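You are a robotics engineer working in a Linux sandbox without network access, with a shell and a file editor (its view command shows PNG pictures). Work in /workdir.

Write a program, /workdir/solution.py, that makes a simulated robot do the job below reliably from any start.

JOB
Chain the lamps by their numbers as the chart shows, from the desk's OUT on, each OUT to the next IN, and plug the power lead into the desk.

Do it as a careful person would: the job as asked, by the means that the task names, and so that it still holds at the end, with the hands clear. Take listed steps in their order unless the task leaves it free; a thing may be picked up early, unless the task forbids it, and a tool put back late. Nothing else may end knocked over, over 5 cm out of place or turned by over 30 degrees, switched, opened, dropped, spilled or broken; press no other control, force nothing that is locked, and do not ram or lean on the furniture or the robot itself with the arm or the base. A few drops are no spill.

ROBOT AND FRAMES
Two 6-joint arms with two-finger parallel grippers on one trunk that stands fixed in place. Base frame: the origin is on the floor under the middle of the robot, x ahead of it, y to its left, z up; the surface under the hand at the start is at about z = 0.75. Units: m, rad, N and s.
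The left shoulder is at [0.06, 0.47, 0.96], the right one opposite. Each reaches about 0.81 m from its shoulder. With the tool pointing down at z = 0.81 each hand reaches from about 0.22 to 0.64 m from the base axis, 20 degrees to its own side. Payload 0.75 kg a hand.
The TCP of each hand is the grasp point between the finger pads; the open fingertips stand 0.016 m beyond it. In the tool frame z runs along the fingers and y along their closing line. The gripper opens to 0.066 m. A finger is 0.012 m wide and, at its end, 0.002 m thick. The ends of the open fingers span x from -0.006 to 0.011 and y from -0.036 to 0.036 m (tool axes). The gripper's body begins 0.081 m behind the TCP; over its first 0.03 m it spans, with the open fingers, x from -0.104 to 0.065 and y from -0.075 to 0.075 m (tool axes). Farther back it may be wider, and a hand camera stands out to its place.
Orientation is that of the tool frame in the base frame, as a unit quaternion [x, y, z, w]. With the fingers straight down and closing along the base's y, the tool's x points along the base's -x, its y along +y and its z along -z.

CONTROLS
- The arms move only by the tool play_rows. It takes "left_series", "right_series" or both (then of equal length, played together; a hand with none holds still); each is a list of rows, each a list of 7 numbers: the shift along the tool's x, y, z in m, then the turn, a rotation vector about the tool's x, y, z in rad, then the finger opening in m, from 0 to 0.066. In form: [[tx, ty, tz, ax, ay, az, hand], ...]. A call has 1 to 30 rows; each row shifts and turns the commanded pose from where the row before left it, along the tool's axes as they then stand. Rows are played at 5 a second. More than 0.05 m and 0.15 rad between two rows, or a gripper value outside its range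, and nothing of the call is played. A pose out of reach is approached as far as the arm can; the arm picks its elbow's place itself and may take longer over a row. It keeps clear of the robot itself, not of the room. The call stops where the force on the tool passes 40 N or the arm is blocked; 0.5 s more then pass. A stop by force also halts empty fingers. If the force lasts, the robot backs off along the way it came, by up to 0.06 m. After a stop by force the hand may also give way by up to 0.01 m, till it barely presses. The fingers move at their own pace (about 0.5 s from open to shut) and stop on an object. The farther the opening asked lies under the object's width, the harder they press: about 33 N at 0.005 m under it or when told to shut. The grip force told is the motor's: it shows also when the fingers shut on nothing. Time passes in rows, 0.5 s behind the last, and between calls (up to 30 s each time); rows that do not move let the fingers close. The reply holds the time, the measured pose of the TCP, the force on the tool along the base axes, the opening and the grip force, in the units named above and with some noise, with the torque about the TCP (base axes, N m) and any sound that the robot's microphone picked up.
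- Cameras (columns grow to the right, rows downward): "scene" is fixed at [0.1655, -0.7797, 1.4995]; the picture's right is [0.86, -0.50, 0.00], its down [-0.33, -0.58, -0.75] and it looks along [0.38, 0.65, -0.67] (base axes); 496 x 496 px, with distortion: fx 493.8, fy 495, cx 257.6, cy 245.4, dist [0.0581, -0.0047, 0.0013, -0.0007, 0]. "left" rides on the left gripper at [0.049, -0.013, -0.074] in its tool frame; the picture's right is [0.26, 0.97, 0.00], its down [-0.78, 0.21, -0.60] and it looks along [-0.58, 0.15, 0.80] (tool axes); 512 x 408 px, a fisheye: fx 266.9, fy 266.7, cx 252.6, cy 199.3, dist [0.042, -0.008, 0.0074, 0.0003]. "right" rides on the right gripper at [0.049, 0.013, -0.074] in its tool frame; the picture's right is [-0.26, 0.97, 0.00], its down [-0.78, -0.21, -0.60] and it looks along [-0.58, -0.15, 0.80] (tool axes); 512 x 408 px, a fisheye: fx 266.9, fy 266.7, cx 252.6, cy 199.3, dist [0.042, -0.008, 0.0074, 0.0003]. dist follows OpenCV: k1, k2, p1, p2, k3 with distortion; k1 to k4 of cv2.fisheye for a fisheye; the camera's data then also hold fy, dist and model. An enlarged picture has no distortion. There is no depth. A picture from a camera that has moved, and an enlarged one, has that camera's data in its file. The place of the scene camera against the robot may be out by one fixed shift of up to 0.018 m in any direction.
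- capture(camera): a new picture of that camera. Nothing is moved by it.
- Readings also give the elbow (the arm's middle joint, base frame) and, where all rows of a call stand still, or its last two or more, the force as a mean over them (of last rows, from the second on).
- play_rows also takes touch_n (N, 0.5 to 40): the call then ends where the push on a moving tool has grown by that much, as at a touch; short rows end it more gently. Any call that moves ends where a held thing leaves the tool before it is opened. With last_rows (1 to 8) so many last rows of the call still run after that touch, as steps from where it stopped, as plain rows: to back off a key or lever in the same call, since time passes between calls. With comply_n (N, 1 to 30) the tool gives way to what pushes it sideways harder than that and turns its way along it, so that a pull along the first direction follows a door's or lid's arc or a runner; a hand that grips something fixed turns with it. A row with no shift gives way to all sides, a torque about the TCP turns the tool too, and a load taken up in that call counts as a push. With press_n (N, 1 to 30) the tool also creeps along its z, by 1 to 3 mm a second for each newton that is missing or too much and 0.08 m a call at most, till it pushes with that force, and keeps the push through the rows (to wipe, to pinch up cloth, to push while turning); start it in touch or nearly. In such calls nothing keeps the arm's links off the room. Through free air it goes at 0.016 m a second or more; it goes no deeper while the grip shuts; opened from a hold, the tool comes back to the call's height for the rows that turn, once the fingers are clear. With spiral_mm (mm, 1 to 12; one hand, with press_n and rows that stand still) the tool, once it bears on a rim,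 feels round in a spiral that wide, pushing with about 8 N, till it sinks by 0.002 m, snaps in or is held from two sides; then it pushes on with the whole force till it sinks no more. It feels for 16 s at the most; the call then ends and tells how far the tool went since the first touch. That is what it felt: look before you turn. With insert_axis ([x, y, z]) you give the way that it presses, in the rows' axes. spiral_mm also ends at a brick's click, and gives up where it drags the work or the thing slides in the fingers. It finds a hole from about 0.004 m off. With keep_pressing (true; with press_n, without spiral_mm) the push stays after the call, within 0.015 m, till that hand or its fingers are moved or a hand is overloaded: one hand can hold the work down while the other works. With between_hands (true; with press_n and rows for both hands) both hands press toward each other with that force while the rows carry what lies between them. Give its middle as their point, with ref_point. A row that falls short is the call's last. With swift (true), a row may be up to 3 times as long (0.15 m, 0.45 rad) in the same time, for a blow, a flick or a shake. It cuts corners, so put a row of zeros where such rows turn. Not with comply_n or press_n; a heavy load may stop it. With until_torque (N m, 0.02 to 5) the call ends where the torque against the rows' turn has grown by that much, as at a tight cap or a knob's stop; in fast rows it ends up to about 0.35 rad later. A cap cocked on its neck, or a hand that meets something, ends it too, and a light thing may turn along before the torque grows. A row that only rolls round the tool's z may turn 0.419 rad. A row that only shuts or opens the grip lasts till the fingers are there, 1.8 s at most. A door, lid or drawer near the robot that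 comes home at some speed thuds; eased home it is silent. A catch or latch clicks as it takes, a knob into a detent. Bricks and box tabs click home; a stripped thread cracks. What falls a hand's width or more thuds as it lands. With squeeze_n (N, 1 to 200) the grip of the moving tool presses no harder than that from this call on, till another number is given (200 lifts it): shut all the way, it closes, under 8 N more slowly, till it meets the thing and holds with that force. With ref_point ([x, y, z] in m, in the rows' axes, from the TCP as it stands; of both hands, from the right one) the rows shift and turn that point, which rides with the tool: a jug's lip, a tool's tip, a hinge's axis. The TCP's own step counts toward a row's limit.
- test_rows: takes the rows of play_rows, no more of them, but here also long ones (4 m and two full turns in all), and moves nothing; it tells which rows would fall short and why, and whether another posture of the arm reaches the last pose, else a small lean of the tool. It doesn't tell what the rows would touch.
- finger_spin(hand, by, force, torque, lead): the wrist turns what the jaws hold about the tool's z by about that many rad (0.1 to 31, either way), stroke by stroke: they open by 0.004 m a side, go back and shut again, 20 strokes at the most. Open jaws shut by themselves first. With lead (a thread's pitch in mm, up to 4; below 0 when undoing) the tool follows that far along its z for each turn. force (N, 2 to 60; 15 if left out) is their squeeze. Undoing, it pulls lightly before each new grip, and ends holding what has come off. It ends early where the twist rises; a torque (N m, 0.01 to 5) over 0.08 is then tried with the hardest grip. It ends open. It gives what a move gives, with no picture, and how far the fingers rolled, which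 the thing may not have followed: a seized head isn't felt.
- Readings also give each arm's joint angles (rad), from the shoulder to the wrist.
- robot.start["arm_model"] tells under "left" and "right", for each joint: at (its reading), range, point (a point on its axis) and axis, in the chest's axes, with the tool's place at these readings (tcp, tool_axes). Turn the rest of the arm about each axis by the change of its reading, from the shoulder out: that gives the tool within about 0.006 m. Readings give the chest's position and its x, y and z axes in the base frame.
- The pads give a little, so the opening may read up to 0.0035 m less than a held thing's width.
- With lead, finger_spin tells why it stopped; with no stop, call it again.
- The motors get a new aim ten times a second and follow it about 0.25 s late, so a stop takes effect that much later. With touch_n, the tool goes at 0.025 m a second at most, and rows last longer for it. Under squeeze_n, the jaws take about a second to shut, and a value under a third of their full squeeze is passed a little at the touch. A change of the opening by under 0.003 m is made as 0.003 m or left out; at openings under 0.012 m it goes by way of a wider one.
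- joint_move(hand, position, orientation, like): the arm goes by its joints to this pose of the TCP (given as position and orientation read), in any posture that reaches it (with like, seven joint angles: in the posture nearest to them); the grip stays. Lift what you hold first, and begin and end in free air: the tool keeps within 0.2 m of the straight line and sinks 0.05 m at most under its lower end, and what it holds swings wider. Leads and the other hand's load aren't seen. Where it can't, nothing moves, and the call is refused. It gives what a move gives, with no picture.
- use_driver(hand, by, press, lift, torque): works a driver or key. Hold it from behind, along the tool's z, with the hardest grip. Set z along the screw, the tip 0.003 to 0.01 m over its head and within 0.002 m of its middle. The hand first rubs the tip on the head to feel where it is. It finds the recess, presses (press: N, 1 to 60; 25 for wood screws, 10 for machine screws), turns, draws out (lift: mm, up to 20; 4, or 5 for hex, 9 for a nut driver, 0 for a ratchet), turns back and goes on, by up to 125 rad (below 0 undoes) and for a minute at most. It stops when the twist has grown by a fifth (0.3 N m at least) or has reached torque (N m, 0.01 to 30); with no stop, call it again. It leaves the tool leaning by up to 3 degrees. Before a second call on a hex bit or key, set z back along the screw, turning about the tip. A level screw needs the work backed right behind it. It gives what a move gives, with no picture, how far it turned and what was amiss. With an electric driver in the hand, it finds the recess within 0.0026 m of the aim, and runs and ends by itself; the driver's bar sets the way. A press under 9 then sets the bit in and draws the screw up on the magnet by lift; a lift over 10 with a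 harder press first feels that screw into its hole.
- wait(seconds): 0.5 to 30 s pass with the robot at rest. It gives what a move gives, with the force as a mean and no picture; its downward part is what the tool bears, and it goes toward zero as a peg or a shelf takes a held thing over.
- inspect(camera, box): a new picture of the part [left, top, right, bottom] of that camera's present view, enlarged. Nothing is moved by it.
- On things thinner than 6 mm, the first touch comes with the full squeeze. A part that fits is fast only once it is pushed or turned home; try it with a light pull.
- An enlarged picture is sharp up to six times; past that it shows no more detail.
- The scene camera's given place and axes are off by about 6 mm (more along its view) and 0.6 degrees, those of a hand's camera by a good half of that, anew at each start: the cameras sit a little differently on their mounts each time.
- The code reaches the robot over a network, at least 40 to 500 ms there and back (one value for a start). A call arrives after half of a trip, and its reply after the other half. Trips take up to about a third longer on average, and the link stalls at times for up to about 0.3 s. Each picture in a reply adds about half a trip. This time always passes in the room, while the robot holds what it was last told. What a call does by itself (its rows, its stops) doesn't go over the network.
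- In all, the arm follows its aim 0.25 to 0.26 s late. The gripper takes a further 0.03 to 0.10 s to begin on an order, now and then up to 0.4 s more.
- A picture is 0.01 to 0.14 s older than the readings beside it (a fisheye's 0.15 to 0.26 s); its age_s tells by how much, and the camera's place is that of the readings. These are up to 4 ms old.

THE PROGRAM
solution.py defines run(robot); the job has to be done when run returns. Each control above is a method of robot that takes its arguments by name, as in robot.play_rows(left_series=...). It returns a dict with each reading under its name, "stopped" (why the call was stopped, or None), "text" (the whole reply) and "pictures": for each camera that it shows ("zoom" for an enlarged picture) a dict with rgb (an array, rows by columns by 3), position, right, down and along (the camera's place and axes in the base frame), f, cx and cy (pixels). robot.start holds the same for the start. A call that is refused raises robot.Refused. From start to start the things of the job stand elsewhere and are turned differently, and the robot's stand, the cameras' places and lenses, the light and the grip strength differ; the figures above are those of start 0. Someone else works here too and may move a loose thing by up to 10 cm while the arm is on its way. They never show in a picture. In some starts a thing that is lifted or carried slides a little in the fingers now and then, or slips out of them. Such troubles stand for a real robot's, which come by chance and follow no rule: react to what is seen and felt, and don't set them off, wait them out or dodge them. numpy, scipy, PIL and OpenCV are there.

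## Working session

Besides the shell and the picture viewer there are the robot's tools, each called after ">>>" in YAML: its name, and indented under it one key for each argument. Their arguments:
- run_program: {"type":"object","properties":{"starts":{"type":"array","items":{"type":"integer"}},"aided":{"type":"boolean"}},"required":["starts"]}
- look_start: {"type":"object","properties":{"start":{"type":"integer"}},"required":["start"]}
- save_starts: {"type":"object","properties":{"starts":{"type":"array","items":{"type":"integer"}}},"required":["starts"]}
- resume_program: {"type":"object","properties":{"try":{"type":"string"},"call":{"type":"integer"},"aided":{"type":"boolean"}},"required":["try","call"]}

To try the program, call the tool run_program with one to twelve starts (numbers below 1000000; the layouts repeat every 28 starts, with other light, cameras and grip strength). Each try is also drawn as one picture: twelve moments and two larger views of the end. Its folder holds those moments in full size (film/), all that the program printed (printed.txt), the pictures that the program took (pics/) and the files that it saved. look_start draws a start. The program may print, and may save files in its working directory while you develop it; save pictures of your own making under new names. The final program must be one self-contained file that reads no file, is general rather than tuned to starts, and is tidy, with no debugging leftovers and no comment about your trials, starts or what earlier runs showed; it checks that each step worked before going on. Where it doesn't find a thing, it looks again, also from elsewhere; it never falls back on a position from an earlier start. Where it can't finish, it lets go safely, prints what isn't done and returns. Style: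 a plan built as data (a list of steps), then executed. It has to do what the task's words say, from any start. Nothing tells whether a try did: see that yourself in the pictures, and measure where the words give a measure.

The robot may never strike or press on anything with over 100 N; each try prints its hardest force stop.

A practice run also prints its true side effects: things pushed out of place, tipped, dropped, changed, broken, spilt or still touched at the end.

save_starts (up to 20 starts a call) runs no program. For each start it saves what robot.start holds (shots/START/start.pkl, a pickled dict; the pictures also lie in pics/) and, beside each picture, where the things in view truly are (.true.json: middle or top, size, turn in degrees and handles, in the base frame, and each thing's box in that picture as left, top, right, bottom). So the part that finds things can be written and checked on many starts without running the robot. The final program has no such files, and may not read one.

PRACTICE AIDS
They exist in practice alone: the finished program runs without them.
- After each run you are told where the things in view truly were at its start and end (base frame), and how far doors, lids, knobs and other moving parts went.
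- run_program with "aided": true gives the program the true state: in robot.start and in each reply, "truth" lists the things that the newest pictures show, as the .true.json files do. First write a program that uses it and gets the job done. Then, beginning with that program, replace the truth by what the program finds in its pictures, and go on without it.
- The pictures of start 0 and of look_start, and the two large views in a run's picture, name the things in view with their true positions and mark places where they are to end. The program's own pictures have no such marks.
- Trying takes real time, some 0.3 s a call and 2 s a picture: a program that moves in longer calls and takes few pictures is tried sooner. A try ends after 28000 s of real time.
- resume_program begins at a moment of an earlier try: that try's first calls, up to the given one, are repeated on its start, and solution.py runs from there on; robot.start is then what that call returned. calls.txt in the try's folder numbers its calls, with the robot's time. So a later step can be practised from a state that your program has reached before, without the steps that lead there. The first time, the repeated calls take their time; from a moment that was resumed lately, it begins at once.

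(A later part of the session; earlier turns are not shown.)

View /workdir/runs/030_start174/film.png

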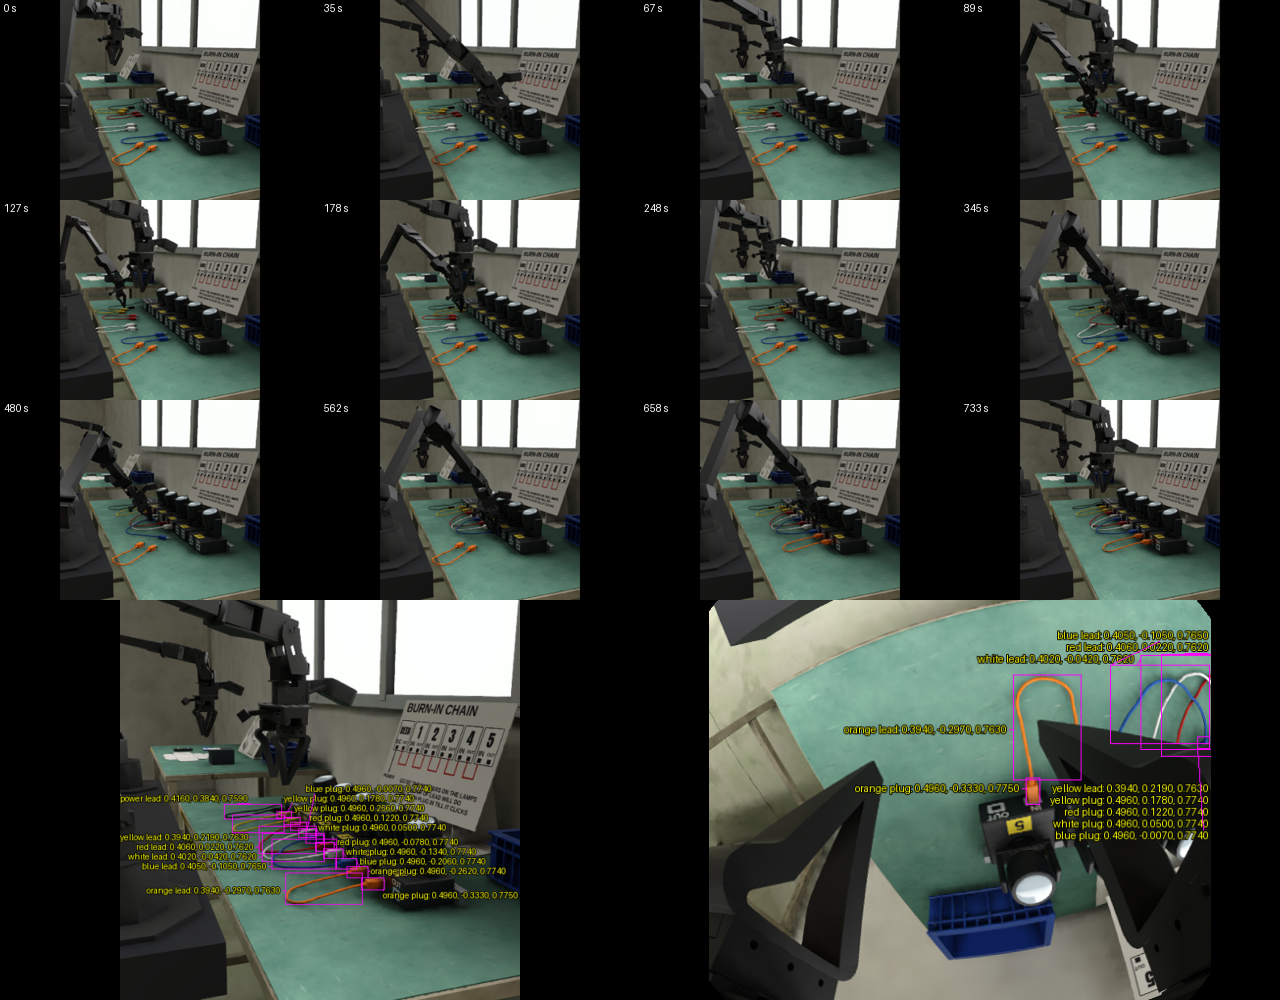

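```bash
cd /workdir && cat src/a_base.py src/b_hand.py
```

```text
"""Chain the lamps from the desk's OUT by their numbers, then plug in the power lead.

Everything is found with the hand cameras. Lamps, plugs and fingertips are located by
fitting their known outlines to edges in the pictures. The lamps also serve as the gauge
on which each arm learns how far its true pose lies from its readings.
"""
import time
from contextlib import contextmanager
from copy import copy
from dataclasses import dataclass, field, replace
from itertools import product

import cv2
import numpy as np
from scipy.ndimage import gaussian_filter1d, map_coordinates
from scipy.optimize import linear_sum_assignment
from scipy.spatial.transform import Rotation

MM = 0.001
DEG = np.pi / 180
X, Y, Z = np.eye(3)
BENCH = 0.75
WIDE_OPEN = 66 * MM


class Failure(Exception):
    """A step didn't work; the message says why."""


# ---------------------------------------------------------------- geometry

def turn(vector):
    return cv2.Rodrigues(np.asarray(vector, float))[0]


def frame(position=(0, 0, 0), rotation=np.eye(3)):
    pose = np.eye(4)
    pose[:3, :3], pose[:3, 3] = rotation, position
    return pose


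def motion(six):
    """The pose of a shift and a rotation vector."""
    return frame(six[:3], turn(six[3:]))


def inverse(pose):
    return frame(-pose[:3, :3].T @ pose[:3, 3], pose[:3, :3].T)


def between(first, second):
    """Shift and rotation vector from one pose to another, in the axes of the first."""
    pose = inverse(first) @ second
    return np.r_[pose[:3, 3], Rotation.from_matrix(pose[:3, :3]).as_rotvec()]


def place(pose, points):
    return np.asarray(points) @ pose[:3, :3].T + pose[:3, 3]


def shifted(pose, shift):
    return frame(pose[:3, 3] + shift, pose[:3, :3])


def level(position, yaw=0.0):
    return frame(position, turn(Z * yaw))


def heading(pose):
    return np.arctan2(pose[1, 0], pose[0, 0])


def pointing(position, tilt, yaw=0.0):
    """A tool pose with the fingers down, leaning ahead by tilt, turned about z by yaw."""
    return frame(position, turn(Z * yaw) @ turn(-Y * tilt) @ np.diag([-1.0, 1.0, -1.0]))


def unit_vector(vector):
    return vector / np.linalg.norm(vector, axis=-1, keepdims=True)


def corners(low, high):
    return np.array(list(product(*zip(low, high))))


def lattice(*halves, step=1.0):
    """Points of a grid round the origin; its half sizes and its step are in millimetres."""
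    axes = [np.arange(-half, half + step / 2, step) for half in halves]
    return np.array(list(product(*axes))) * MM


def pierces(eye, points, low, high):
    """Which of the lines from the eye through the points pass through a box."""
    steps = (np.array([low, high])[:, None] - eye) / (points - eye + 1e-12)
    return steps.min(axis=0).max(axis=1) < steps.max(axis=0).min(axis=1)


# ---------------------------------------------------------------- pictures

def sample(image, pixels):
    """Interpolated values of a one-channel image at pixels given as column, row."""
    return map_coordinates(image, [pixels[..., 1], pixels[..., 0]], order=1, mode="nearest")


class View:
    """A picture with the pose of its camera and of the tool that carries it."""

    def __init__(self, picture):
        self.rgb = np.asarray(picture["rgb"], np.float32)
        self.grey = self.rgb.mean(axis=2)
        self.size = np.array(self.grey.shape[::-1])
        self.focal = np.array([picture["f"], picture.get("fy", picture["f"])])
        self.centre = np.array([picture["cx"], picture["cy"]])
        self.fisheye = np.array(picture["dist"]) if picture.get("model") == "fisheye" else None
        axes = np.column_stack([picture[name] for name in ("right", "down", "along")])
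        self.pose = frame(picture["position"], Rotation.from_matrix(axes).as_matrix())
        self.joints = self.tool = self.blocked = None

    @property
    def eye(self):
        return self.pose[:3, 3]

    def project(self, points):
        local = place(inverse(self.pose), points)
        across, depth = local[..., :2], local[..., 2:]
        if self.fisheye is None:
            return across / np.maximum(depth, MM) * self.focal + self.centre
        radius = np.maximum(np.linalg.norm(across, axis=-1, keepdims=True), 1e-9)
        angle = np.arctan2(radius, depth)
        bent = angle * np.polyval(np.r_[self.fisheye[::-1], 1], angle ** 2)
        return across / radius * bent * self.focal + self.centre

    def on_level(self, pixels, height):
        """Where the rays through these pixels meet a level plane."""
        across = (np.asarray(pixels, float) - self.centre) / self.focal
        if self.fisheye is not None:
            across = cv2.fisheye.undistortPoints(across[None], np.eye(3), self.fisheye)[0]
        rays = np.c_[across, np.ones(len(across))] @ self.pose[:3, :3].T
        return self.eye + rays * ((height - self.eye[2]) / np.minimum(rays[:, 2:], -1e-3))

    def shows(self, pixels, border=4):
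        """Which pixels lie in the picture and not behind a finger."""
        inside = np.all((pixels > border) & (pixels < self.size - 1 - border), axis=-1)
        return inside & (sample(self.blocked, pixels) == 0)

    def outline(self, points):
        """Mask of the convex body that has these corners."""
        mask = np.zeros(self.grey.shape, np.uint8)
        pixels = np.clip(self.project(points), -4000, 4000)
        cv2.fillConvexPoly(mask, cv2.convexHull(np.round(pixels).astype(np.int32)), 1)
        return mask


# ---------------------------------------------------------------- fitting outlines to edges
# An outline is an array with one row for each sample: its point, the edge's direction
# there, the direction in which the image's value is to fall, and 1 if any change will do.

def segment(start, end, falling, count, span=0.75):
    start, end = np.asarray(start, float), np.asarray(end, float)
    shares = 0.5 + np.linspace(-span, span, count)[:, None] / 2
    rest = np.r_[unit_vector(end - start), falling, 0]
    return np.c_[start + (end - start) * shares, np.tile(rest, (count, 1))]


def rectangle(centre, first, second, sign=1, count=5):
    """A rectangle with these half sides, bright inside (sign 1) or dark inside (-1)."""
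    sides = ((first, second), (-first, second), (second, first), (-second, first))
    return np.vstack([segment(centre + out - along, centre + out + along,
                              sign * unit_vector(out), count) for out, along in sides])


def edge_normals(view, pose, edges):
    """Pixels of an outline's samples, their normals, and the pixels a millimetre along these."""
    pixels = view.project(place(pose, edges[:, :3]))
    tangent = view.project(place(pose, edges[:, :3] + edges[:, 3:6] * MM)) - pixels
    falling = view.project(place(pose, edges[:, :3] + edges[:, 6:9] * MM)) - pixels
    normals = unit_vector(np.c_[-tangent[:, 1], tangent[:, 0]] + 1e-12)
    scale = np.sum(normals * falling, axis=1)
    return pixels, normals * np.sign(scale)[:, None], np.abs(scale)


def find_edges(view, image, pixels, normals, any_change, reach, least):
    """The steepest fall of the image along each normal, and whether it is a clear one."""
    extent = np.ceil(reach.max()) + 3
    offsets = np.arange(-extent, extent + 0.1, 0.5)
    lines = pixels[:, None] + normals[:, None] * offsets[:, None]

    def falls(layer):
        return -2 * gaussian_filter1d(sample(layer, lines), 1.6, axis=1, order=1)

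    fall = falls(image)
    if any_change.any():
        change = np.linalg.norm([falls(view.rgb[..., layer]) for layer in range(3)], axis=0) / 1.5
        fall[any_change] = change[any_change]
    nearness = 1 - 0.3 * (offsets / reach[:, None]) ** 2
    best = np.where(np.abs(offsets) <= reach[:, None], fall * nearness, -1e3).argmax(axis=1)
    before, peak, after = (fall[np.arange(len(best)), best + step] for step in (-1, 0, 1))
    bend = np.minimum(before - 2 * peak + after, -1e-6)
    found = offsets[best] + 0.5 * np.clip(0.5 * (before - after) / bend, -1, 1)
    clear = (peak > least) & (peak >= before - 0.3) & (peak >= after - 0.3)
    return pixels + normals * found[:, None], clear


def best_shift(view, image, pose, edges, shifts, depth=1.5 * MM, enough=50, toll=0.0):
    """The pose, among some shifted ones, whose outline shows most contrast, and that contrast.

    Each millimetre of shift costs the toll.
    """
    points = place(pose, edges[:, :3])[None] + shifts[:, None]
    across = edges[:, 6:9] @ pose[:3, :3].T * depth
    high, low = view.project(points - across), view.project(points + across)
    contrast = sample(image, high) - sample(image, low)
    if edges[:, 9].any():
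        change = [sample(layer, high) - sample(layer, low) for layer in view.rgb.transpose(2, 0, 1)]
        contrast = np.where(edges[:, 9], np.linalg.norm(change, axis=0) / 1.5, contrast)
    contrast = np.clip(contrast / enough, -1, 1) * (view.shows(high) & view.shows(low))
    scores = contrast.mean(axis=1) - toll * np.linalg.norm(shifts, axis=1) / MM
    return shifted(pose, shifts[scores.argmax()]), scores.max()


@dataclass
class Fit:
    pose: np.ndarray
    edges: np.ndarray
    agreeing: np.ndarray    # which samples lie on an edge
    visible: np.ndarray     # which samples the picture could show
    weights: np.ndarray     # the picture alone asks for weights @ between(pose, x) = target
    target: np.ndarray

    @property
    def share(self):
        return self.agreeing.sum() / max(self.visible.sum(), 1)


def fit_outline(view, image, pose, outline, spread, reaches, prior=None, least=4.0):
    """Refine a pose till outline(pose) lies on the image's edges.

    spread gives the standard deviations round the prior pose, along and about its axes;
    reaches gives, round by round, how many millimetres off an edge is looked for.
    """
    prior = pose if prior is None else prior
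    stiffness = np.diag(1 / np.asarray(spread, float))
    for reach in reaches:
        edges = outline(pose)
        pixels, normals, scale = edge_normals(view, pose, edges)
        visible = view.shows(pixels) & (scale > 0.25)
        window = np.clip(scale * reach, 1.5, 40)
        found, clear = find_edges(view, image, pixels, normals, edges[:, 9] > 0, window, least)
        noise = np.maximum(0.6, 0.2 * scale)
        for _ in range(3):
            points = edges[:, :3]
            pixels = view.project(place(pose, points))
            miss = np.sum((found - pixels) * normals, axis=1)
            slope = np.column_stack([
                np.sum((view.project(place(pose, points + axis * 1e-5)) - pixels) * normals, axis=1)
                for axis in (X, Y, Z)]) / 1e-5
            trust = (visible & clear) / (1 + (miss / (0.4 * window)) ** 2) / noise
            rows = np.c_[slope, np.cross(points, slope)] * trust[:, None]
            change = np.linalg.lstsq(np.vstack([rows, stiffness]),
                                     np.r_[miss * trust, -stiffness @ between(prior, pose)],
                                     rcond=None)[0]
            pose = pose @ motion(change)
    basis, weights = np.linalg.qr(rows)
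    agreeing = visible & clear & (np.abs(miss) < np.maximum(1.0, 0.5 * scale))
    return Fit(pose, edges, agreeing, visible, weights, basis.T @ (miss * trust - rows @ change))


# ---------------------------------------------------------------- a hand and its arm

MOVING_JOINTS = [0, 1, 3, 4, 5, 6]
FINGER_END = 16 * MM
FINGER_SPAN = (-1.1 * MM, 9.2 * MM)     # along the tool's x, at the finger's end
FINGER_TAPER = (-0.19, 0.23, 0.34)      # growth ahead, behind and outward, up from its end
FINGER_SPLAY = 0.1                      # how its inner face draws back, up from its end
GRIPPER_HULL = np.vstack([corners((-23, -75, -111), (23, 75, -81)),        # the fingers' rail
                          corners((-104, -25, -125), (-60, 25, -81)),      # the bracket ahead
                          corners((35, -28, -95), (65, 28, -62))]) * MM    # the camera
# How far a joint's aim may lie from the joint before friction lets it move: middle, half width.
SLACK_MIDDLE = np.array([0.0, -8.0, 3.8, -2.0, -3.0, 0.0]) * 1e-3
SLACK_HALF = np.array([2.5, 14.3, 7.3, 2.5, 3.5, 2.0]) * 1e-3
JOINT_STIFFNESS = np.array([65.0, 250.0, 350.0, 48.0, 150.0, 15.0])     # N m a radian
LONGEST_LAG = 74 * MM       # the arm counts as blocked when its aim leads by more
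OUT_OF_REACH = "out of reach"
SETTLING_TIME = 0.55        # a picture is older than its readings, so the arm must have rested


def finger_outline(opening):
    (ahead, behind), (lead, trail, flare) = FINGER_SPAN, FINGER_TAPER
    parts = []
    for side in (1, -1):
        front = np.array([ahead, side * opening / 2, FINGER_END])
        back = np.array([behind, side * opening / 2, FINGER_END])
        parts += [segment(front, back, -Z, 6, 0.6),
                  segment(front, front + np.array([lead, 0, -1]) * 24 * MM, side * Y, 8),
                  segment(back, back + np.array([trail, side * flare, -1]) * 24 * MM, -X, 8)]
    return np.vstack(parts)


def finger_body(opening, side, length, margin):
    """Corners of a finger's sections from its end up, grown by a margin."""
    (ahead, behind), (lead, trail, flare) = FINGER_SPAN, FINGER_TAPER
    sections = []
    for up in np.linspace(0, length, 6):
        low = (ahead + lead * up - margin, opening / 2 + FINGER_SPLAY * up - margin,
               FINGER_END - up)
        high = (behind + trail * up + margin, opening / 2 + flare * up + margin,
                FINGER_END - up + margin)
        sections.append(corners(low, high) * (1, side, 1))
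    return np.vstack(sections)


class Hand:
    """One arm. Its methods take and give true poses, as far as it has learnt them."""

    def __init__(self, robot, name):
        self.robot, self.name = robot, name
        self.side = 1 if name == "left" else -1
        start, model = robot.start, robot.start["arm_model"][name]
        chest = frame(start["chest position"], np.array(start["chest axes"]).T)
        self.rest = np.array(model["at"])[MOVING_JOINTS]
        self.limits = np.array(model["range"])[MOVING_JOINTS].T
        self.pivots = place(chest, np.array(model["point"])[MOVING_JOINTS])
        self.axes = unit_vector(np.array(model["axis"])[MOVING_JOINTS]) @ chest[:3, :3].T
        axes = Rotation.from_matrix(np.array(model["tool_axes"]).T).as_matrix()
        self.rest_pose = chest @ frame(model["tcp"], axes)
        self.camera_view = View(start["pictures"][name])
        self.given_mount = inverse(self.rest_pose) @ self.camera_view.pose
        self.mount = self.given_mount
        self.errors = np.zeros(15)      # joint offsets, tool offset, shift of the arm's foot
        self.aim = self.rest_pose       # the commanded pose
        self.drift = np.zeros(3)        # what a slow approach has learnt to add to the aim
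        self.opening = WIDE_OPEN
        self.heard_snap = False         # a plug going home
        self.pops = 0                   # plugs coming out
        self.unreached = []             # poses that the arm has fallen short of
        self.note(start)

    # -- kinematics

    def chain(self, joints):
        """The tool's pose as the motors tell it, and its Jacobian."""
        pose, axes, pivots = np.eye(4), [], []
        for axis, pivot, angle in zip(self.axes, self.pivots, joints - self.rest):
            axes.append(pose[:3, :3] @ axis)
            pivots.append(place(pose, pivot))
            rotation = turn(axis * angle)
            pose = pose @ frame(pivot - rotation @ pivot, rotation)
        pose = pose @ self.rest_pose
        return pose, np.vstack([np.cross(axes, pose[:3, 3] - pivots).T, np.transpose(axes)])

    def solve(self, pose, joints):
        """Joint angles near the given ones at which the motors tell this pose."""
        for _ in range(40):
            reached, jacobian = self.chain(joints)
            miss = (between(reached, pose).reshape(2, 3) @ reached[:3, :3].T).ravel()
            if np.abs(miss).max() < 1e-5:
                break
            change = np.linalg.solve(jacobian.T @ jacobian + 1e-5 * np.eye(6), jacobian.T @ miss)
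            joints = joints + change / max(1.0, np.abs(change).max() / 0.3)
        return joints

    def true_pose(self, joints, errors=None):
        errors = self.errors if errors is None else errors
        return shifted(self.chain(joints + errors[:6])[0] @ motion(errors[6:12]), errors[12:])

    def true_joints(self, pose, joints):
        bare = shifted(pose, -self.errors[12:]) @ inverse(motion(self.errors[6:12]))
        return self.solve(bare, joints + self.errors[:6]) - self.errors[:6]

    @property
    def pose(self):
        return self.true_pose(self.joints)

    def posture(self, pose):
        """The joint angles for a pose, with the elbow up and the wrist bent down."""
        ahead, aside = pose[:2, 3] - self.pivots[0, :2]
        swing = -self.side * np.arctan2(aside, ahead)
        return self.true_joints(pose, np.array([swing, 0.3, 1.6, 0.0, 0.8, swing]))

    def halfway(self, start, end):
        """For a wide turn, the pose halfway that keeps the wrist from its stops; else nothing."""
        if np.linalg.norm(between(start, end)[3:]) < 120 * DEG:
            return []
        joints = (self.true_joints(start, self.joints) + self.posture(end)) / 2
        return [frame((start[:3, 3] + end[:3, 3]) / 2, self.true_pose(joints)[:3, :3])]

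    def ease(self, pose):
        """How well the arm works at a pose: 1 freely, 0 stretched or with its wrist straight."""
        joints = self.posture(pose)
        if (np.abs(between(self.true_pose(joints), pose)).max() > MM
                or any(np.abs(between(other, pose)).max() < 0.05 for other in self.unreached)):
            return -1.0
        elbow, roll, bend = joints[2:5]
        return min(1.0, (elbow - 0.4) / 0.7, (bend - 0.1) / 0.2, (1.5 - abs(roll)) / 0.4,
                   self.leeway(joints) / 0.25)

    def leeway(self, joints):
        """How far the nearest joint is from its end."""
        return np.min([joints - self.limits[0], self.limits[1] - joints])

    def drawn(self, way):
        """The tool's pose, shifted by as much of a way as the joints' ends allow."""
        for share in (1, 0.6, 0.3):
            pose = shifted(self.pose, way * share)
            if self.leeway(self.true_joints(pose, self.joints)) > 0.04:
                return pose
        return self.pose

    def note(self, reply):
        """Take in the readings of a reply."""
        rotation = Rotation.from_quat(reply[f"{self.name}_orientation"]).as_matrix()
        self.joints = self.solve(frame(reply[f"{self.name}_position"], rotation),
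                                 np.array(reply[f"{self.name}_joint angles"])[MOVING_JOINTS])
        self.gap = reply[f"{self.name}_finger_gap"]
        self.force = np.array(reply[f"{self.name}_contact_force"])
        self.heard_snap |= "snap" in str(reply.get("heard"))
        self.pops += "pop" in str(reply.get("heard"))

    # -- moving

    def rows_to(self, aims, pace):
        """Rows that lead the aim along straight lines through these poses."""
        rows = []
        for aim in aims:
            whole = between(self.aim, aim)
            count = int(max(1, np.ceil(np.linalg.norm(whole[:3]) / pace),
                            np.ceil(np.linalg.norm(whole[3:]) / 0.12)))
            rows += [[*(turn(-whole[3:] * index / count) @ whole[:3] / count),
                      *(whole[3:] / count), self.opening] for index in range(count)]
            self.aim = aim
        return rows

    def play(self, rows):
        """Play rows; tells why they fell short or were stopped, or None."""
        for first in range(0, len(rows), 30):
            series = [[float(value) for value in row] for row in rows[first:first + 30]]
            reply = self.robot.play_rows(**{f"{self.name}_series": series})
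            self.note(reply)
            if reply["stopped"] or OUT_OF_REACH in reply["text"]:
                self.aim = self.chain(self.joints)[0]
                return reply["stopped"] or OUT_OF_REACH
        return None

    def go(self, rows, goal):
        """Play rows that have to bring the tool to its goal."""
        stopped = self.play(rows)
        if stopped == OUT_OF_REACH:
            self.unreached.append(goal)
        if stopped:
            raise Failure(f"the {self.name} arm didn't arrive ({stopped})")

    @staticmethod
    def lead(goal, start):
        """Joint aims that bring the joints from start to goal against their friction."""
        return goal + SLACK_MIDDLE + SLACK_HALF * np.tanh((goal - start) / 1.2e-3)

    def move(self, *poses, pace=0.04):
        """Go through the poses along straight lines."""
        aims, joints, last = [], self.joints, self.pose
        for pose in poses:
            whole = between(last, pose)
            for share in np.linspace(0.2, 1, 5):
                before, joints = joints, self.true_joints(last @ motion(whole * share), joints)
            aims.append(self.chain(self.lead(joints, before))[0])
            last = pose
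        self.drift = np.zeros(3)
        self.go(self.rows_to(aims, pace), last)

    def aim_for(self, pose, force=None, point=None):
        """The aim at which the tool rests at a pose, pushing with a force at a point."""
        goal = self.true_joints(pose, self.joints)
        if force is None:
            return shifted(self.chain(self.lead(goal, self.joints))[0], self.drift)
        start = self.true_joints(shifted(pose, -0.01 * unit_vector(force)), goal)
        torques = self.chain(goal)[1].T @ np.r_[force, np.cross(point - pose[:3, 3], force)]
        aims = self.lead(goal, start) + torques / JOINT_STIFFNESS
        return shifted(self.chain(aims)[0], self.drift)

    def glide(self, pose, learn=0.0):
        """A slow, short step; a share of what it misses by is added to the next ones."""
        self.go(self.rows_to([self.aim_for(pose)], 6 * MM), pose)
        self.drift = self.drift + learn * np.clip(pose[:3, 3] - self.pose[:3, 3], -8 * MM, 8 * MM)

    def press(self, pose, contact, force):
        """Push along a contact's x, and partly sideways if the aim would lead too far."""
        for share in np.arange(0, 0.71, 0.05):
            push = force * (contact[:3, 0] - share * self.side * contact[:3, 1])
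            aim = self.aim_for(pose, push, contact[:3, 3])
            if np.linalg.norm(between(self.chain(self.joints)[0], aim)[:3]) < LONGEST_LAG:
                break
        return self.play(self.rows_to([aim], 6 * MM))

    def relax(self):
        """Stop pushing, without moving."""
        self.play(self.rows_to([self.chain(self.joints + SLACK_MIDDLE)[0]], 10 * MM))

    def grip(self, opening):
        self.opening = opening
        self.play([[0, 0, 0, 0, 0, 0, opening]])

    # -- seeing

    def look(self, point=None, half=110):
        """A whole picture, or an enlarged one of the part round a point."""
        time.sleep(SETTLING_TIME)
        if point is None:
            view = View(self.robot.capture(camera=self.name)["pictures"][self.name])
        else:
            self.camera_view.pose = self.pose @ self.mount
            middle = np.clip(self.camera_view.project(point), half, self.camera_view.size - half)
            box = [int(value) for value in (*(middle - half), *(middle + half))]
            view = View(self.robot.inspect(camera=self.name, box=box)["pictures"]["zoom"])
        self.joints = view.joints = self.solve(view.pose @ inverse(self.given_mount), self.joints)
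        self.locate(view)
        view.blocked = self.finger_mask(view, 1) | self.finger_mask(view, -1)
        return view

    def finger_mask(self, view, side):
        return view.outline(place(view.tool, finger_body(self.gap, side, 70 * MM, 0.7 * MM)))

    def locate(self, view):
        view.tool = self.true_pose(view.joints)
        view.pose = view.tool @ self.mount

    def find_fingers(self):
        """Measure where the camera truly sits against the fingers; tells whether it worked."""
        view = self.look(place(self.pose, (4 * MM, 0, 8 * MM)), half=135)
        view.blocked[:] = 0
        image, edges = 1.5 * np.minimum(view.rgb.max(axis=2), 110), finger_outline(self.gap)
        shifts = lattice(8, 8, 12) @ view.tool[:3, :3].T
        rough = best_shift(view, image, view.tool, edges, shifts, depth=MM)[0]
        fit = fit_outline(view, image, rough, lambda _: edges, [3 * MM] * 3 + [0.2 * DEG] * 3,
                          (1.5, 1, 0.6), prior=view.tool)
        if fit.share > 0.7:
            self.mount = inverse(fit.pose) @ view.pose
        return fit.share > 0.7
```

```bash
cd /workdir && cat src/c_rig.py
```

```text
# ---------------------------------------------------------------- the lamps and the desk
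# A unit's frame stands on the bench under the middle of its front, x pointing into it.

LAMP_COUNT = 5
SOCKET_HEIGHT = 23.6 * MM
LABEL_CENTRE = np.array([19.3 * MM, 0, 50.9 * MM])
LABEL_HALF = (14.05 * MM, 18.05 * MM)
# Boxes round a unit's foot and head, and round a plug that sits in a socket.
UNIT_BLOCKS = np.array([[[0, -64, 0], [120, 64, 52]], [[33, -50, 0], [120, 50, 135]]]) * MM
PLUGGED_BLOCKS = np.array([[[-32, -8.5, -8], [0, 8.5, 8]], [[-44, -4, -4], [0, 4, 4]]]) * MM
# The platform on which the arms stand, with the margin that they keep from it.
PLATFORM_BLOCK = np.array([[-1, -1, 0], [0.205, 1, 0.825]])
LANE_LENGTH, LANE_HALF = 85 * MM, 25 * MM
DIGIT_SHAPES = """
    .........  .........  .........  .........  .........
    ...+#+...  ...+++...  ...+++...  ....+++..  ..+++++..
    ..+###...  ..#####..  ..#####..  ....###..  .+####+..
    ..+###...  .+#+.##+.  .+#+.##..  ...+###..  .+#+.....
    ...+##...  .....##..  .....##..  ...#+##..  .+#+++...
    ....##...  ....+##..  ...+##+..  ..#+.##..  .+#####..
    ....##...  ...+##...  ....+##..  .+#..##..  .....+#+.
    ....##...  ..+#+....  .....+#+.  .##+###+.  ......#+.
    ....##...  ..##.....  .+#+.+#+.  ..+++##+.  .+#+.+#..
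    ..#####+.  .+#####..  ..####+..  .....#+..  ..+###+..
    .........  .........  .........  .........  .........
    .........  .........  .........  .........  .........
""".split()
DIGITS = np.array([[".+#".index(cell) for cell in "".join(DIGIT_SHAPES[digit::LAMP_COUNT])]
                   for digit in range(LAMP_COUNT)])
DIGITS = unit_vector(DIGITS - DIGITS.mean(axis=1, keepdims=True))


@dataclass(eq=False)
class Socket:
    unit: "Unit" = field(repr=False)
    offset: float
    round: bool = False
    lead: str = None        # colour of the plug that sits in it
    grasp: "Grasp" = None   # how that plug was brought
    clicked: bool = False

    @property
    def centre(self):
        return np.array([0, self.offset, SOCKET_HEIGHT])

    @property
    def pose(self):
        return self.unit.pose @ frame(self.centre)

    def hole(self, count=5):
        if not self.round:
            return rectangle(self.centre, Y * 6.5 * MM, Z * 4.5 * MM, -1, count)
        angles = np.linspace(0, 2 * np.pi, 3 * count, endpoint=False)[:, None]
        out = Y * np.cos(angles) + Z * np.sin(angles)
        return np.c_[self.centre + out * 3.25 * MM, np.cross(X, out), -out, 0 * angles]

    def outline(self, count=5):
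        plate = rectangle(self.centre, Y * 13.05 * MM, Z * 10 * MM, count=count)
        return plate if self.lead else np.vstack([plate, self.hole(count)])

    def looks_empty(self, view):
        return best_shift(view, view.grey, self.unit.pose, self.hole(), lattice(1, 1, 0),
                          depth=MM, enough=30)[1] > 0.7

    def intrusion(self, poses, margin=0.0):
        """How far plugs at these poses reach into the lane before this socket."""
        spine = np.array([[8 * MM, 0, 0, 1], [-12 * MM, 0, 0, 1], [-30 * MM, 0, 0, 1]]).T
        local = inverse(self.pose) @ poses @ spine
        inside = np.minimum(LANE_LENGTH + local[..., 0, :], LANE_HALF - np.abs(local[..., 1, :]))
        return np.maximum(inside.max(axis=-1) + margin, 0)


class Unit:
    """A lamp or the desk."""

    def __init__(self, pose, is_desk=False, dc_side=1):
        self.pose, self.is_desk = pose, is_desk
        half = 35 * MM if is_desk else 28 * MM
        self.sockets = [Socket(self, side * half, is_desk and side == dc_side) for side in (1, -1)]
        self.digit_scores = np.zeros(LAMP_COUNT)
        self.lettering = np.zeros(2)
        self.backed = True      # whether it stands against the rail behind the row
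        self.doubted = False    # whether its place is to be looked up again

    def outline(self, _=None):
        parts = [socket.outline(8 if socket.lead else 5) for socket in self.sockets]
        if not self.is_desk:
            parts.append(rectangle(LABEL_CENTRE, X * LABEL_HALF[0], Y * LABEL_HALF[1]))
        return np.vstack(parts)

    def fit(self, view, search, yaws=(0,), forward=0.0):
        """The unit's outline fitted within some millimetres of its place, or None."""
        edges, shifts = self.outline(), lattice(search, search, 0, step=1 if search < 15 else 2)
        starts = [self.pose @ level(-X * forward, yaw) for yaw in yaws]
        rough = max((best_shift(view, view.grey, start, edges, shifts) for start in starts),
                    key=lambda found: found[1])[0]
        fit = fit_outline(view, view.grey, rough, self.outline, [3 * MM] * 3 + [DEG, DEG, 3 * DEG],
                          (2.5, 1.5, 1, 0.8))
        return fit if fit.share > 0.7 and fit.agreeing.sum() >= 24 else None

    def follow(self, view, forward=0.0):
        """Find the unit again where it may have slid to; gives its pose as seen, or None."""
        fit = self.fit(view, 10) or self.fit(view, 36, np.arange(-24, 25, 4) * DEG, forward)
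        if fit:
            self.backed &= between(self.pose, fit.pose)[0] > -8 * MM
            self.pose, self.doubted = level((*fit.pose[:2, 3], BENCH), heading(fit.pose)), False
        return fit and fit.pose


def label_places(view):
    """Middles of the yellow number labels: yellow patches with print on them, amid black."""
    red, green, blue = view.rgb.transpose(2, 0, 1)
    yellow = (red > 60) & (green > 0.65 * red) & (green < 1.15 * red) & (blue < 0.55 * green)
    places = []
    for contour in cv2.findContours(yellow.astype(np.uint8), cv2.RETR_EXTERNAL,
                                    cv2.CHAIN_APPROX_NONE)[0]:
        hull = cv2.convexHull(contour)
        if cv2.contourArea(hull) < 60 or not view.shows(hull[:, 0].astype(float)).all():
            continue
        points = view.on_level(hull[:, 0], BENCH + LABEL_CENTRE[2])
        middle, sides, _ = cv2.minAreaRect((points[:, :2] / MM).astype(np.float32))
        patch = cv2.fillConvexPoly(np.zeros(yellow.shape, np.uint8), hull, 1)
        rim = cv2.dilate(patch, np.ones((9, 9))) > cv2.dilate(patch, np.ones((5, 5)))
        amid_black = np.median(view.rgb[rim][:, 1]) < 0.55 * np.median(green[patch > 0])
        if 18 < min(sides) < 42 and 26 < max(sides) < 58 and amid_black:
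            places.append(np.r_[np.array(middle) * MM, BENCH + LABEL_CENTRE[2]])
    return places


def label_print(view, pose):
    """The print on a lamp's label, upright, 12 by 9 cells, with mean 0 and length 1."""
    down, right = np.meshgrid(np.linspace(12, -12, 48), np.linspace(9, -9, 36), indexing="ij")
    pixels = view.project(place(pose, LABEL_CENTRE + np.dstack([down, right, 0 * down]) * MM))
    if not view.shows(pixels).all():
        return None
    ink = -cv2.resize(sample(view.rgb[..., 0], pixels), (9, 12), interpolation=cv2.INTER_AREA)
    return unit_vector((ink - ink.mean()).ravel())


class Rig:
    """The row of lamps with the desk, and the calibration of both arms against it."""

    ERROR_SPREAD = np.repeat([1.5 * DEG, 3 * DEG, 3 * MM, 0.7 * DEG, 3 * MM], 3)
    PICTURE_SPREAD = np.repeat([0.5 * MM, 0.15 * DEG], 3)

    def __init__(self, hands):
        self.hands = hands
        self.units = []
        self.sightings = []

    @property
    def front(self):
        """The x of the row's foremost face."""
        return min(unit.pose[0, 3] for unit in self.units)

    def front_at(self, y):
        """The x of the row's face beside some places."""
        units = sorted(self.units, key=lambda unit: unit.pose[1, 3])
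        return np.interp(y, *np.array([unit.pose[1::-1, 3] for unit in units]).T)

    @property
    def lamps(self):
        return [unit for unit in self.units if not unit.is_desk]

    @property
    def desk(self):
        return next((unit for unit in self.units if unit.is_desk), None)

    @property
    def sockets(self):
        return [socket for unit in self.units for socket in unit.sockets]

    @property
    def yaw(self):
        return np.median([heading(unit.pose) for unit in self.units])

    def note_gaps(self):
        """Mark the units that stand ahead of the others, and so clear of the rail."""
        depths = [unit.pose[:3, 3] @ turn(Z * self.yaw)[:, 0] for unit in self.units]
        for unit, depth in zip(self.units, depths):
            unit.backed = depth > sorted(depths)[-2] - 4 * MM

    def numbered_lamps(self):
        """The lamps in the order of their numbers."""
        lamps = self.lamps
        rows = linear_sum_assignment(np.array([lamp.digit_scores for lamp in lamps]).T, True)[1]
        return [lamps[row] for row in rows]

    def clearance(self, tool, opening):
        """How far the gripper at this pose stays from the platform, the units and their plugs."""
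        fingers = [finger_body(opening, side, 50 * MM, 0) for side in (1, -1)]
        points = place(tool, np.vstack([*fingers, GRIPPER_HULL]))
        blocks = [(frame(), PLATFORM_BLOCK)]
        blocks += [(unit.pose, block) for unit in self.units for block in UNIT_BLOCKS]
        blocks += [(socket.pose, block) for socket in self.sockets if socket.lead
                   for block in PLUGGED_BLOCKS]
        gaps = []
        for pose, (low, high) in blocks:
            local = place(inverse(pose), points)
            gaps.append(np.maximum(low - local, local - high).max(axis=1).min())
        return min(gaps)

    def record(self, hand, view, fits):
        """Keep what a picture told of some units, and adjust the whole to it."""
        seen = [(unit, inverse(view.pose) @ fit.pose, fit.weights / 2, fit.target / 2)
                for unit, fit in fits]
        self.sightings.append((hand, view.joints, seen))
        self.adjust()
        hand.locate(view)

    def adjust(self):
        """Least squares over the arms' errors and the units' places, by all sightings."""
        size = 15 * len(self.hands) + 3 * len(self.units)
        for _ in range(3):
            normal, pull = np.eye(size) * 1e-3, np.zeros(size)
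            for index, hand in enumerate(self.hands):
                own = np.arange(15) + 15 * index
                normal[own, own] += self.ERROR_SPREAD ** -2
                pull[own] -= hand.errors * self.ERROR_SPREAD ** -2
            for sighting in self.sightings:
                rows, wanted = self.equations(*sighting, size)
                normal += rows.T @ rows
                pull += rows.T @ wanted
            change = np.linalg.solve(normal, pull)
            for index, hand in enumerate(self.hands):
                hand.errors = hand.errors + change[15 * index:15 * index + 15]
            for unit, (x, y, yaw) in zip(self.units, change[15 * len(self.hands):].reshape(-1, 3)):
                unit.pose = unit.pose @ motion(np.array([x, y, 0, 0, 0, yaw]))

    def equations(self, hand, joints, seen, size):
        """Whitened rows that one picture adds to the adjustment."""
        tool = hand.true_pose(joints)
        effect = np.column_stack([between(tool, hand.true_pose(joints, hand.errors + change))
                                  for change in np.eye(15) * 1e-5]) / 1e-5
        rows, loose, wanted = np.zeros((6 * len(seen), size)), [], []
        for index, (unit, measured, weights, target) in enumerate(seen):
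            local = inverse(unit.pose) @ tool
            rotation, origin = local[:3, :3], local[:3, 3]
            carried = -weights @ np.block([[rotation, np.cross(origin, rotation.T).T],
                                           [np.zeros((3, 3)), rotation]])
            own = 15 * self.hands.index(hand)
            its = 15 * len(self.hands) + 3 * self.units.index(unit)
            rows[6 * index:6 * index + 6, own:own + 15] = carried @ effect
            rows[6 * index:6 * index + 6, its:its + 3] = weights[:, [0, 1, 5]]
            loose.append(carried * self.PICTURE_SPREAD)
            wanted.append(target - weights @ between(tool @ hand.mount @ measured, unit.pose))
        loose = np.vstack(loose)
        whiten = np.linalg.inv(np.linalg.cholesky(np.eye(len(loose)) + loose @ loose.T))
        return whiten @ rows, whiten @ np.concatenate(wanted)

    def sight_lamps(self, hand, view):
        """Find the lamps of a near picture by their labels; gives how many it showed."""
        fits = []
        for centre in label_places(view):
            if np.linalg.norm(centre - view.eye) > 0.27:
                continue
            lamp, pose = Unit(None), level(centre - LABEL_CENTRE)
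            edges, spread = lamp.outline(), [20 * MM] * 3 + [4 * DEG] * 3
            plates, label, red = edges[:-20], edges[-20:], view.rgb[..., 0]
            pose = fit_outline(view, red, pose, lambda _: label, spread, (5, 3, 2)).pose
            rough = best_shift(view, view.grey, pose, plates, lattice(0, 6, 6))[0]
            rough = fit_outline(view, view.grey, rough, lambda _: plates, spread, (2, 1.5)).pose
            fit = fit_outline(view, view.grey, rough, lamp.outline, spread, (3, 2, 1.5, 1, 1),
                              prior=level(pose[:3, 3]))
            if fit.share < 0.8 or fit.visible.mean() < 0.8:
                continue
            known = [unit for unit in self.units
                     if abs(unit.pose[1, 3] - fit.pose[1, 3]) < 55 * MM and not unit.is_desk]
            if known:
                lamp = known[0]
            else:
                lamp.pose = level((*fit.pose[:2, 3], BENCH))
                self.units.append(lamp)
            fits.append((lamp, fit))
            self.read(view, lamp, fit.pose)
        if fits:
            self.record(hand, view, fits)
        return len(fits)

    @staticmethod
    def read(view, lamp, pose):
        """Add up the evidence for a lamp's number and for which socket has the wider word."""
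        weight = (0.15 / np.linalg.norm(pose[:3, 3] - view.eye)) ** 2
        printed = label_print(view, pose)
        if printed is not None:
            lamp.digit_scores += weight * (DIGITS @ printed)
        flanks = np.array(list(product([0], np.r_[-15:-9, 10:16], np.arange(14, 22)))) * MM
        for index, socket in enumerate(lamp.sockets):
            pixels = view.project(place(pose, socket.centre + flanks))
            lamp.lettering[index] += weight * sample(view.grey, pixels).mean()

    def sight_desk(self, hand, view):
        """Look for the desk's pair of sockets beside the lamps; tells whether it is there."""
        lamps_y = np.array([unit.pose[1, 3] for unit in self.units])
        along = np.arange(-0.15, 0.15, 1.5 * MM) + view.eye[1]
        along = along[np.abs(along[:, None] - lamps_y).min(axis=1) > 0.1]
        if not len(along):
            return False
        shifts = np.array(list(product(np.arange(-25, 40, 1.5) * MM, along, [0])))
        found = []
        for dc_side, yaw in product((1, -1), np.array([0, 3, -3, 6, -6, 9, -9]) * DEG):
            desk = Unit(None, True, dc_side)
            pose, score = best_shift(view, view.grey, level((self.front, 0, BENCH), yaw),
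                                     desk.outline()[::2], shifts)
            found.append((score, pose, desk))
        _, pose, desk = max(found, key=lambda entry: entry[0])
        fit = fit_outline(view, view.grey, pose, desk.outline, [4 * MM] * 3 + [1.5 * DEG] * 3,
                          (2, 1.5, 1, 1))
        if fit.share < 0.8 or fit.visible.mean() < 0.8:
            return False
        desk.pose = level((*fit.pose[:2, 3], BENCH))
        self.units.append(desk)
        self.record(hand, view, [(desk, fit)])
        return True

    def sight_again(self, hand, view):
        """Use the known units that a picture shows clearly to refine the calibration."""
        fits = [(unit, unit.fit(view, 5) or unit.fit(view, 26)) for unit in self.units
                if abs(unit.pose[1, 3] - view.eye[1]) < 0.2]
        fits = [(unit, fit) for unit, fit in fits if fit and fit.share > 0.8]
        if fits:
            self.record(hand, view, fits)
```

```bash
cd /workdir && grep -h ">>>" runs/0{23,24,25,26,27,28,29,30}_*/trace.txt | sed 's/^ *[0-9]* *[0-9]* >>> //; s/^[^:]*: //' | sort | uniq -c | sort -rn; grep -l "pop" runs/*/trace.txt; cat exp_ins.py | head -30
```

```text
     10 the left arm didn't arrive (out of reach)
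      2 the right arm didn't arrive (out of reach)
      2 the plug has clicked, but isn't seen clearly
      1 the white plug isn't seen in the fingers
      1 the white plug has turned in the fingers
      1 the socket isn't seen past the plug
      1 the right arm didn't arrive (stopped in row 5 (right hand): the held thing left the tool; the commanded pose is now the measured one)
      1 the red plug has turned in the fingers
      1 the orange plug has turned in the fingers
      1 the fingers don't hold the red plug
runs/019_start8/trace.txt
runs/028_start62/trace.txt
DIGITS=np.zeros((5,108))
def survey(robot):
    hands=[Hand(robot,n) for n in('left','right')]; rig=Rig(hands)
    for h in hands: h.move(pointing((.30,.40*h.side,1.0),0))
    for h in hands:
        h.move(pointing((.27,.16*h.side,.95),0))
        print('fingers',h.find_fingers(),six(between(h.given_mount,h.mount)))
        h.move(pointing((.36,.12*h.side,1.02),30*DEG))
        v=h.look(); L=label_places(v)
        x=np.median([l[0] for l in L])-.02
        for y in ([.08,.0] if h.side>0 else [-.06,-.22,-.40]):
            h.move(pointing((x-.07,y,.89),SURVEY_TILT)); v=h.look(); n=rig.sight_lamps(h,v); keep('near',view=v,hand=h.name,errors=h.errors,mount=h.mount)
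        if h.side>0:
            y=max(u.pose[1,3] for u in rig.units)+.13
            h.move(pointing((x-.07,y,.89),SURVEY_TILT)); v=h.look(); print('desk',rig.sight_desk(h,v))
            h.move(pointing((rig.front-.09,y-.05,.93),-5*DEG)); v=h.look(); rig.sight_again(h,v)
        h.move(pointing((.30,.40*h.side,1.0),0))
    rig.units.sort(key=lambda u:-u.pose[1,3])
    for u in rig.units: print(u.is_desk,p6(u.pose))
    return hands,rig
GRASP=pointing((-18*MM,0,12.5*MM),30*DEG)
def say(h,t=''):
    r=h.reply; print(t,'t=%.1f'%r['clock'],'pose',p6(h.pose@inverse(pointing((0,0,0),30*DEG))),'F',h.force,'gap',mm(h.gap),r['stopped'])
def one(h,rig,colour,sock,pick):
    h.opening=WIDE_OPEN
    h.move(pointing((rig.front-.07,sock.pose[1,3] if colour=='yellow' else -.06,.93),0*DEG)); v=h.look(); rig.sight_again(h,v); keep('over',view=v)
    P=find_plugs(v,[colour],rig.front-.035); print([(p.colour,p6(p.pose)) for p in P])
    P=[p for p in P if p.pose[0,3]<rig.front-.01]
    p=pick(P,key=lambda p:p.pose[1,3])
    flat=lambda p: level((*p.pose[:2,3],BENCH+7.5*MM),heading(p.pose))grep: runs/024_*/trace.txt: No such file or directory
grep: runs/025_*/trace.txt: No such file or directory
```

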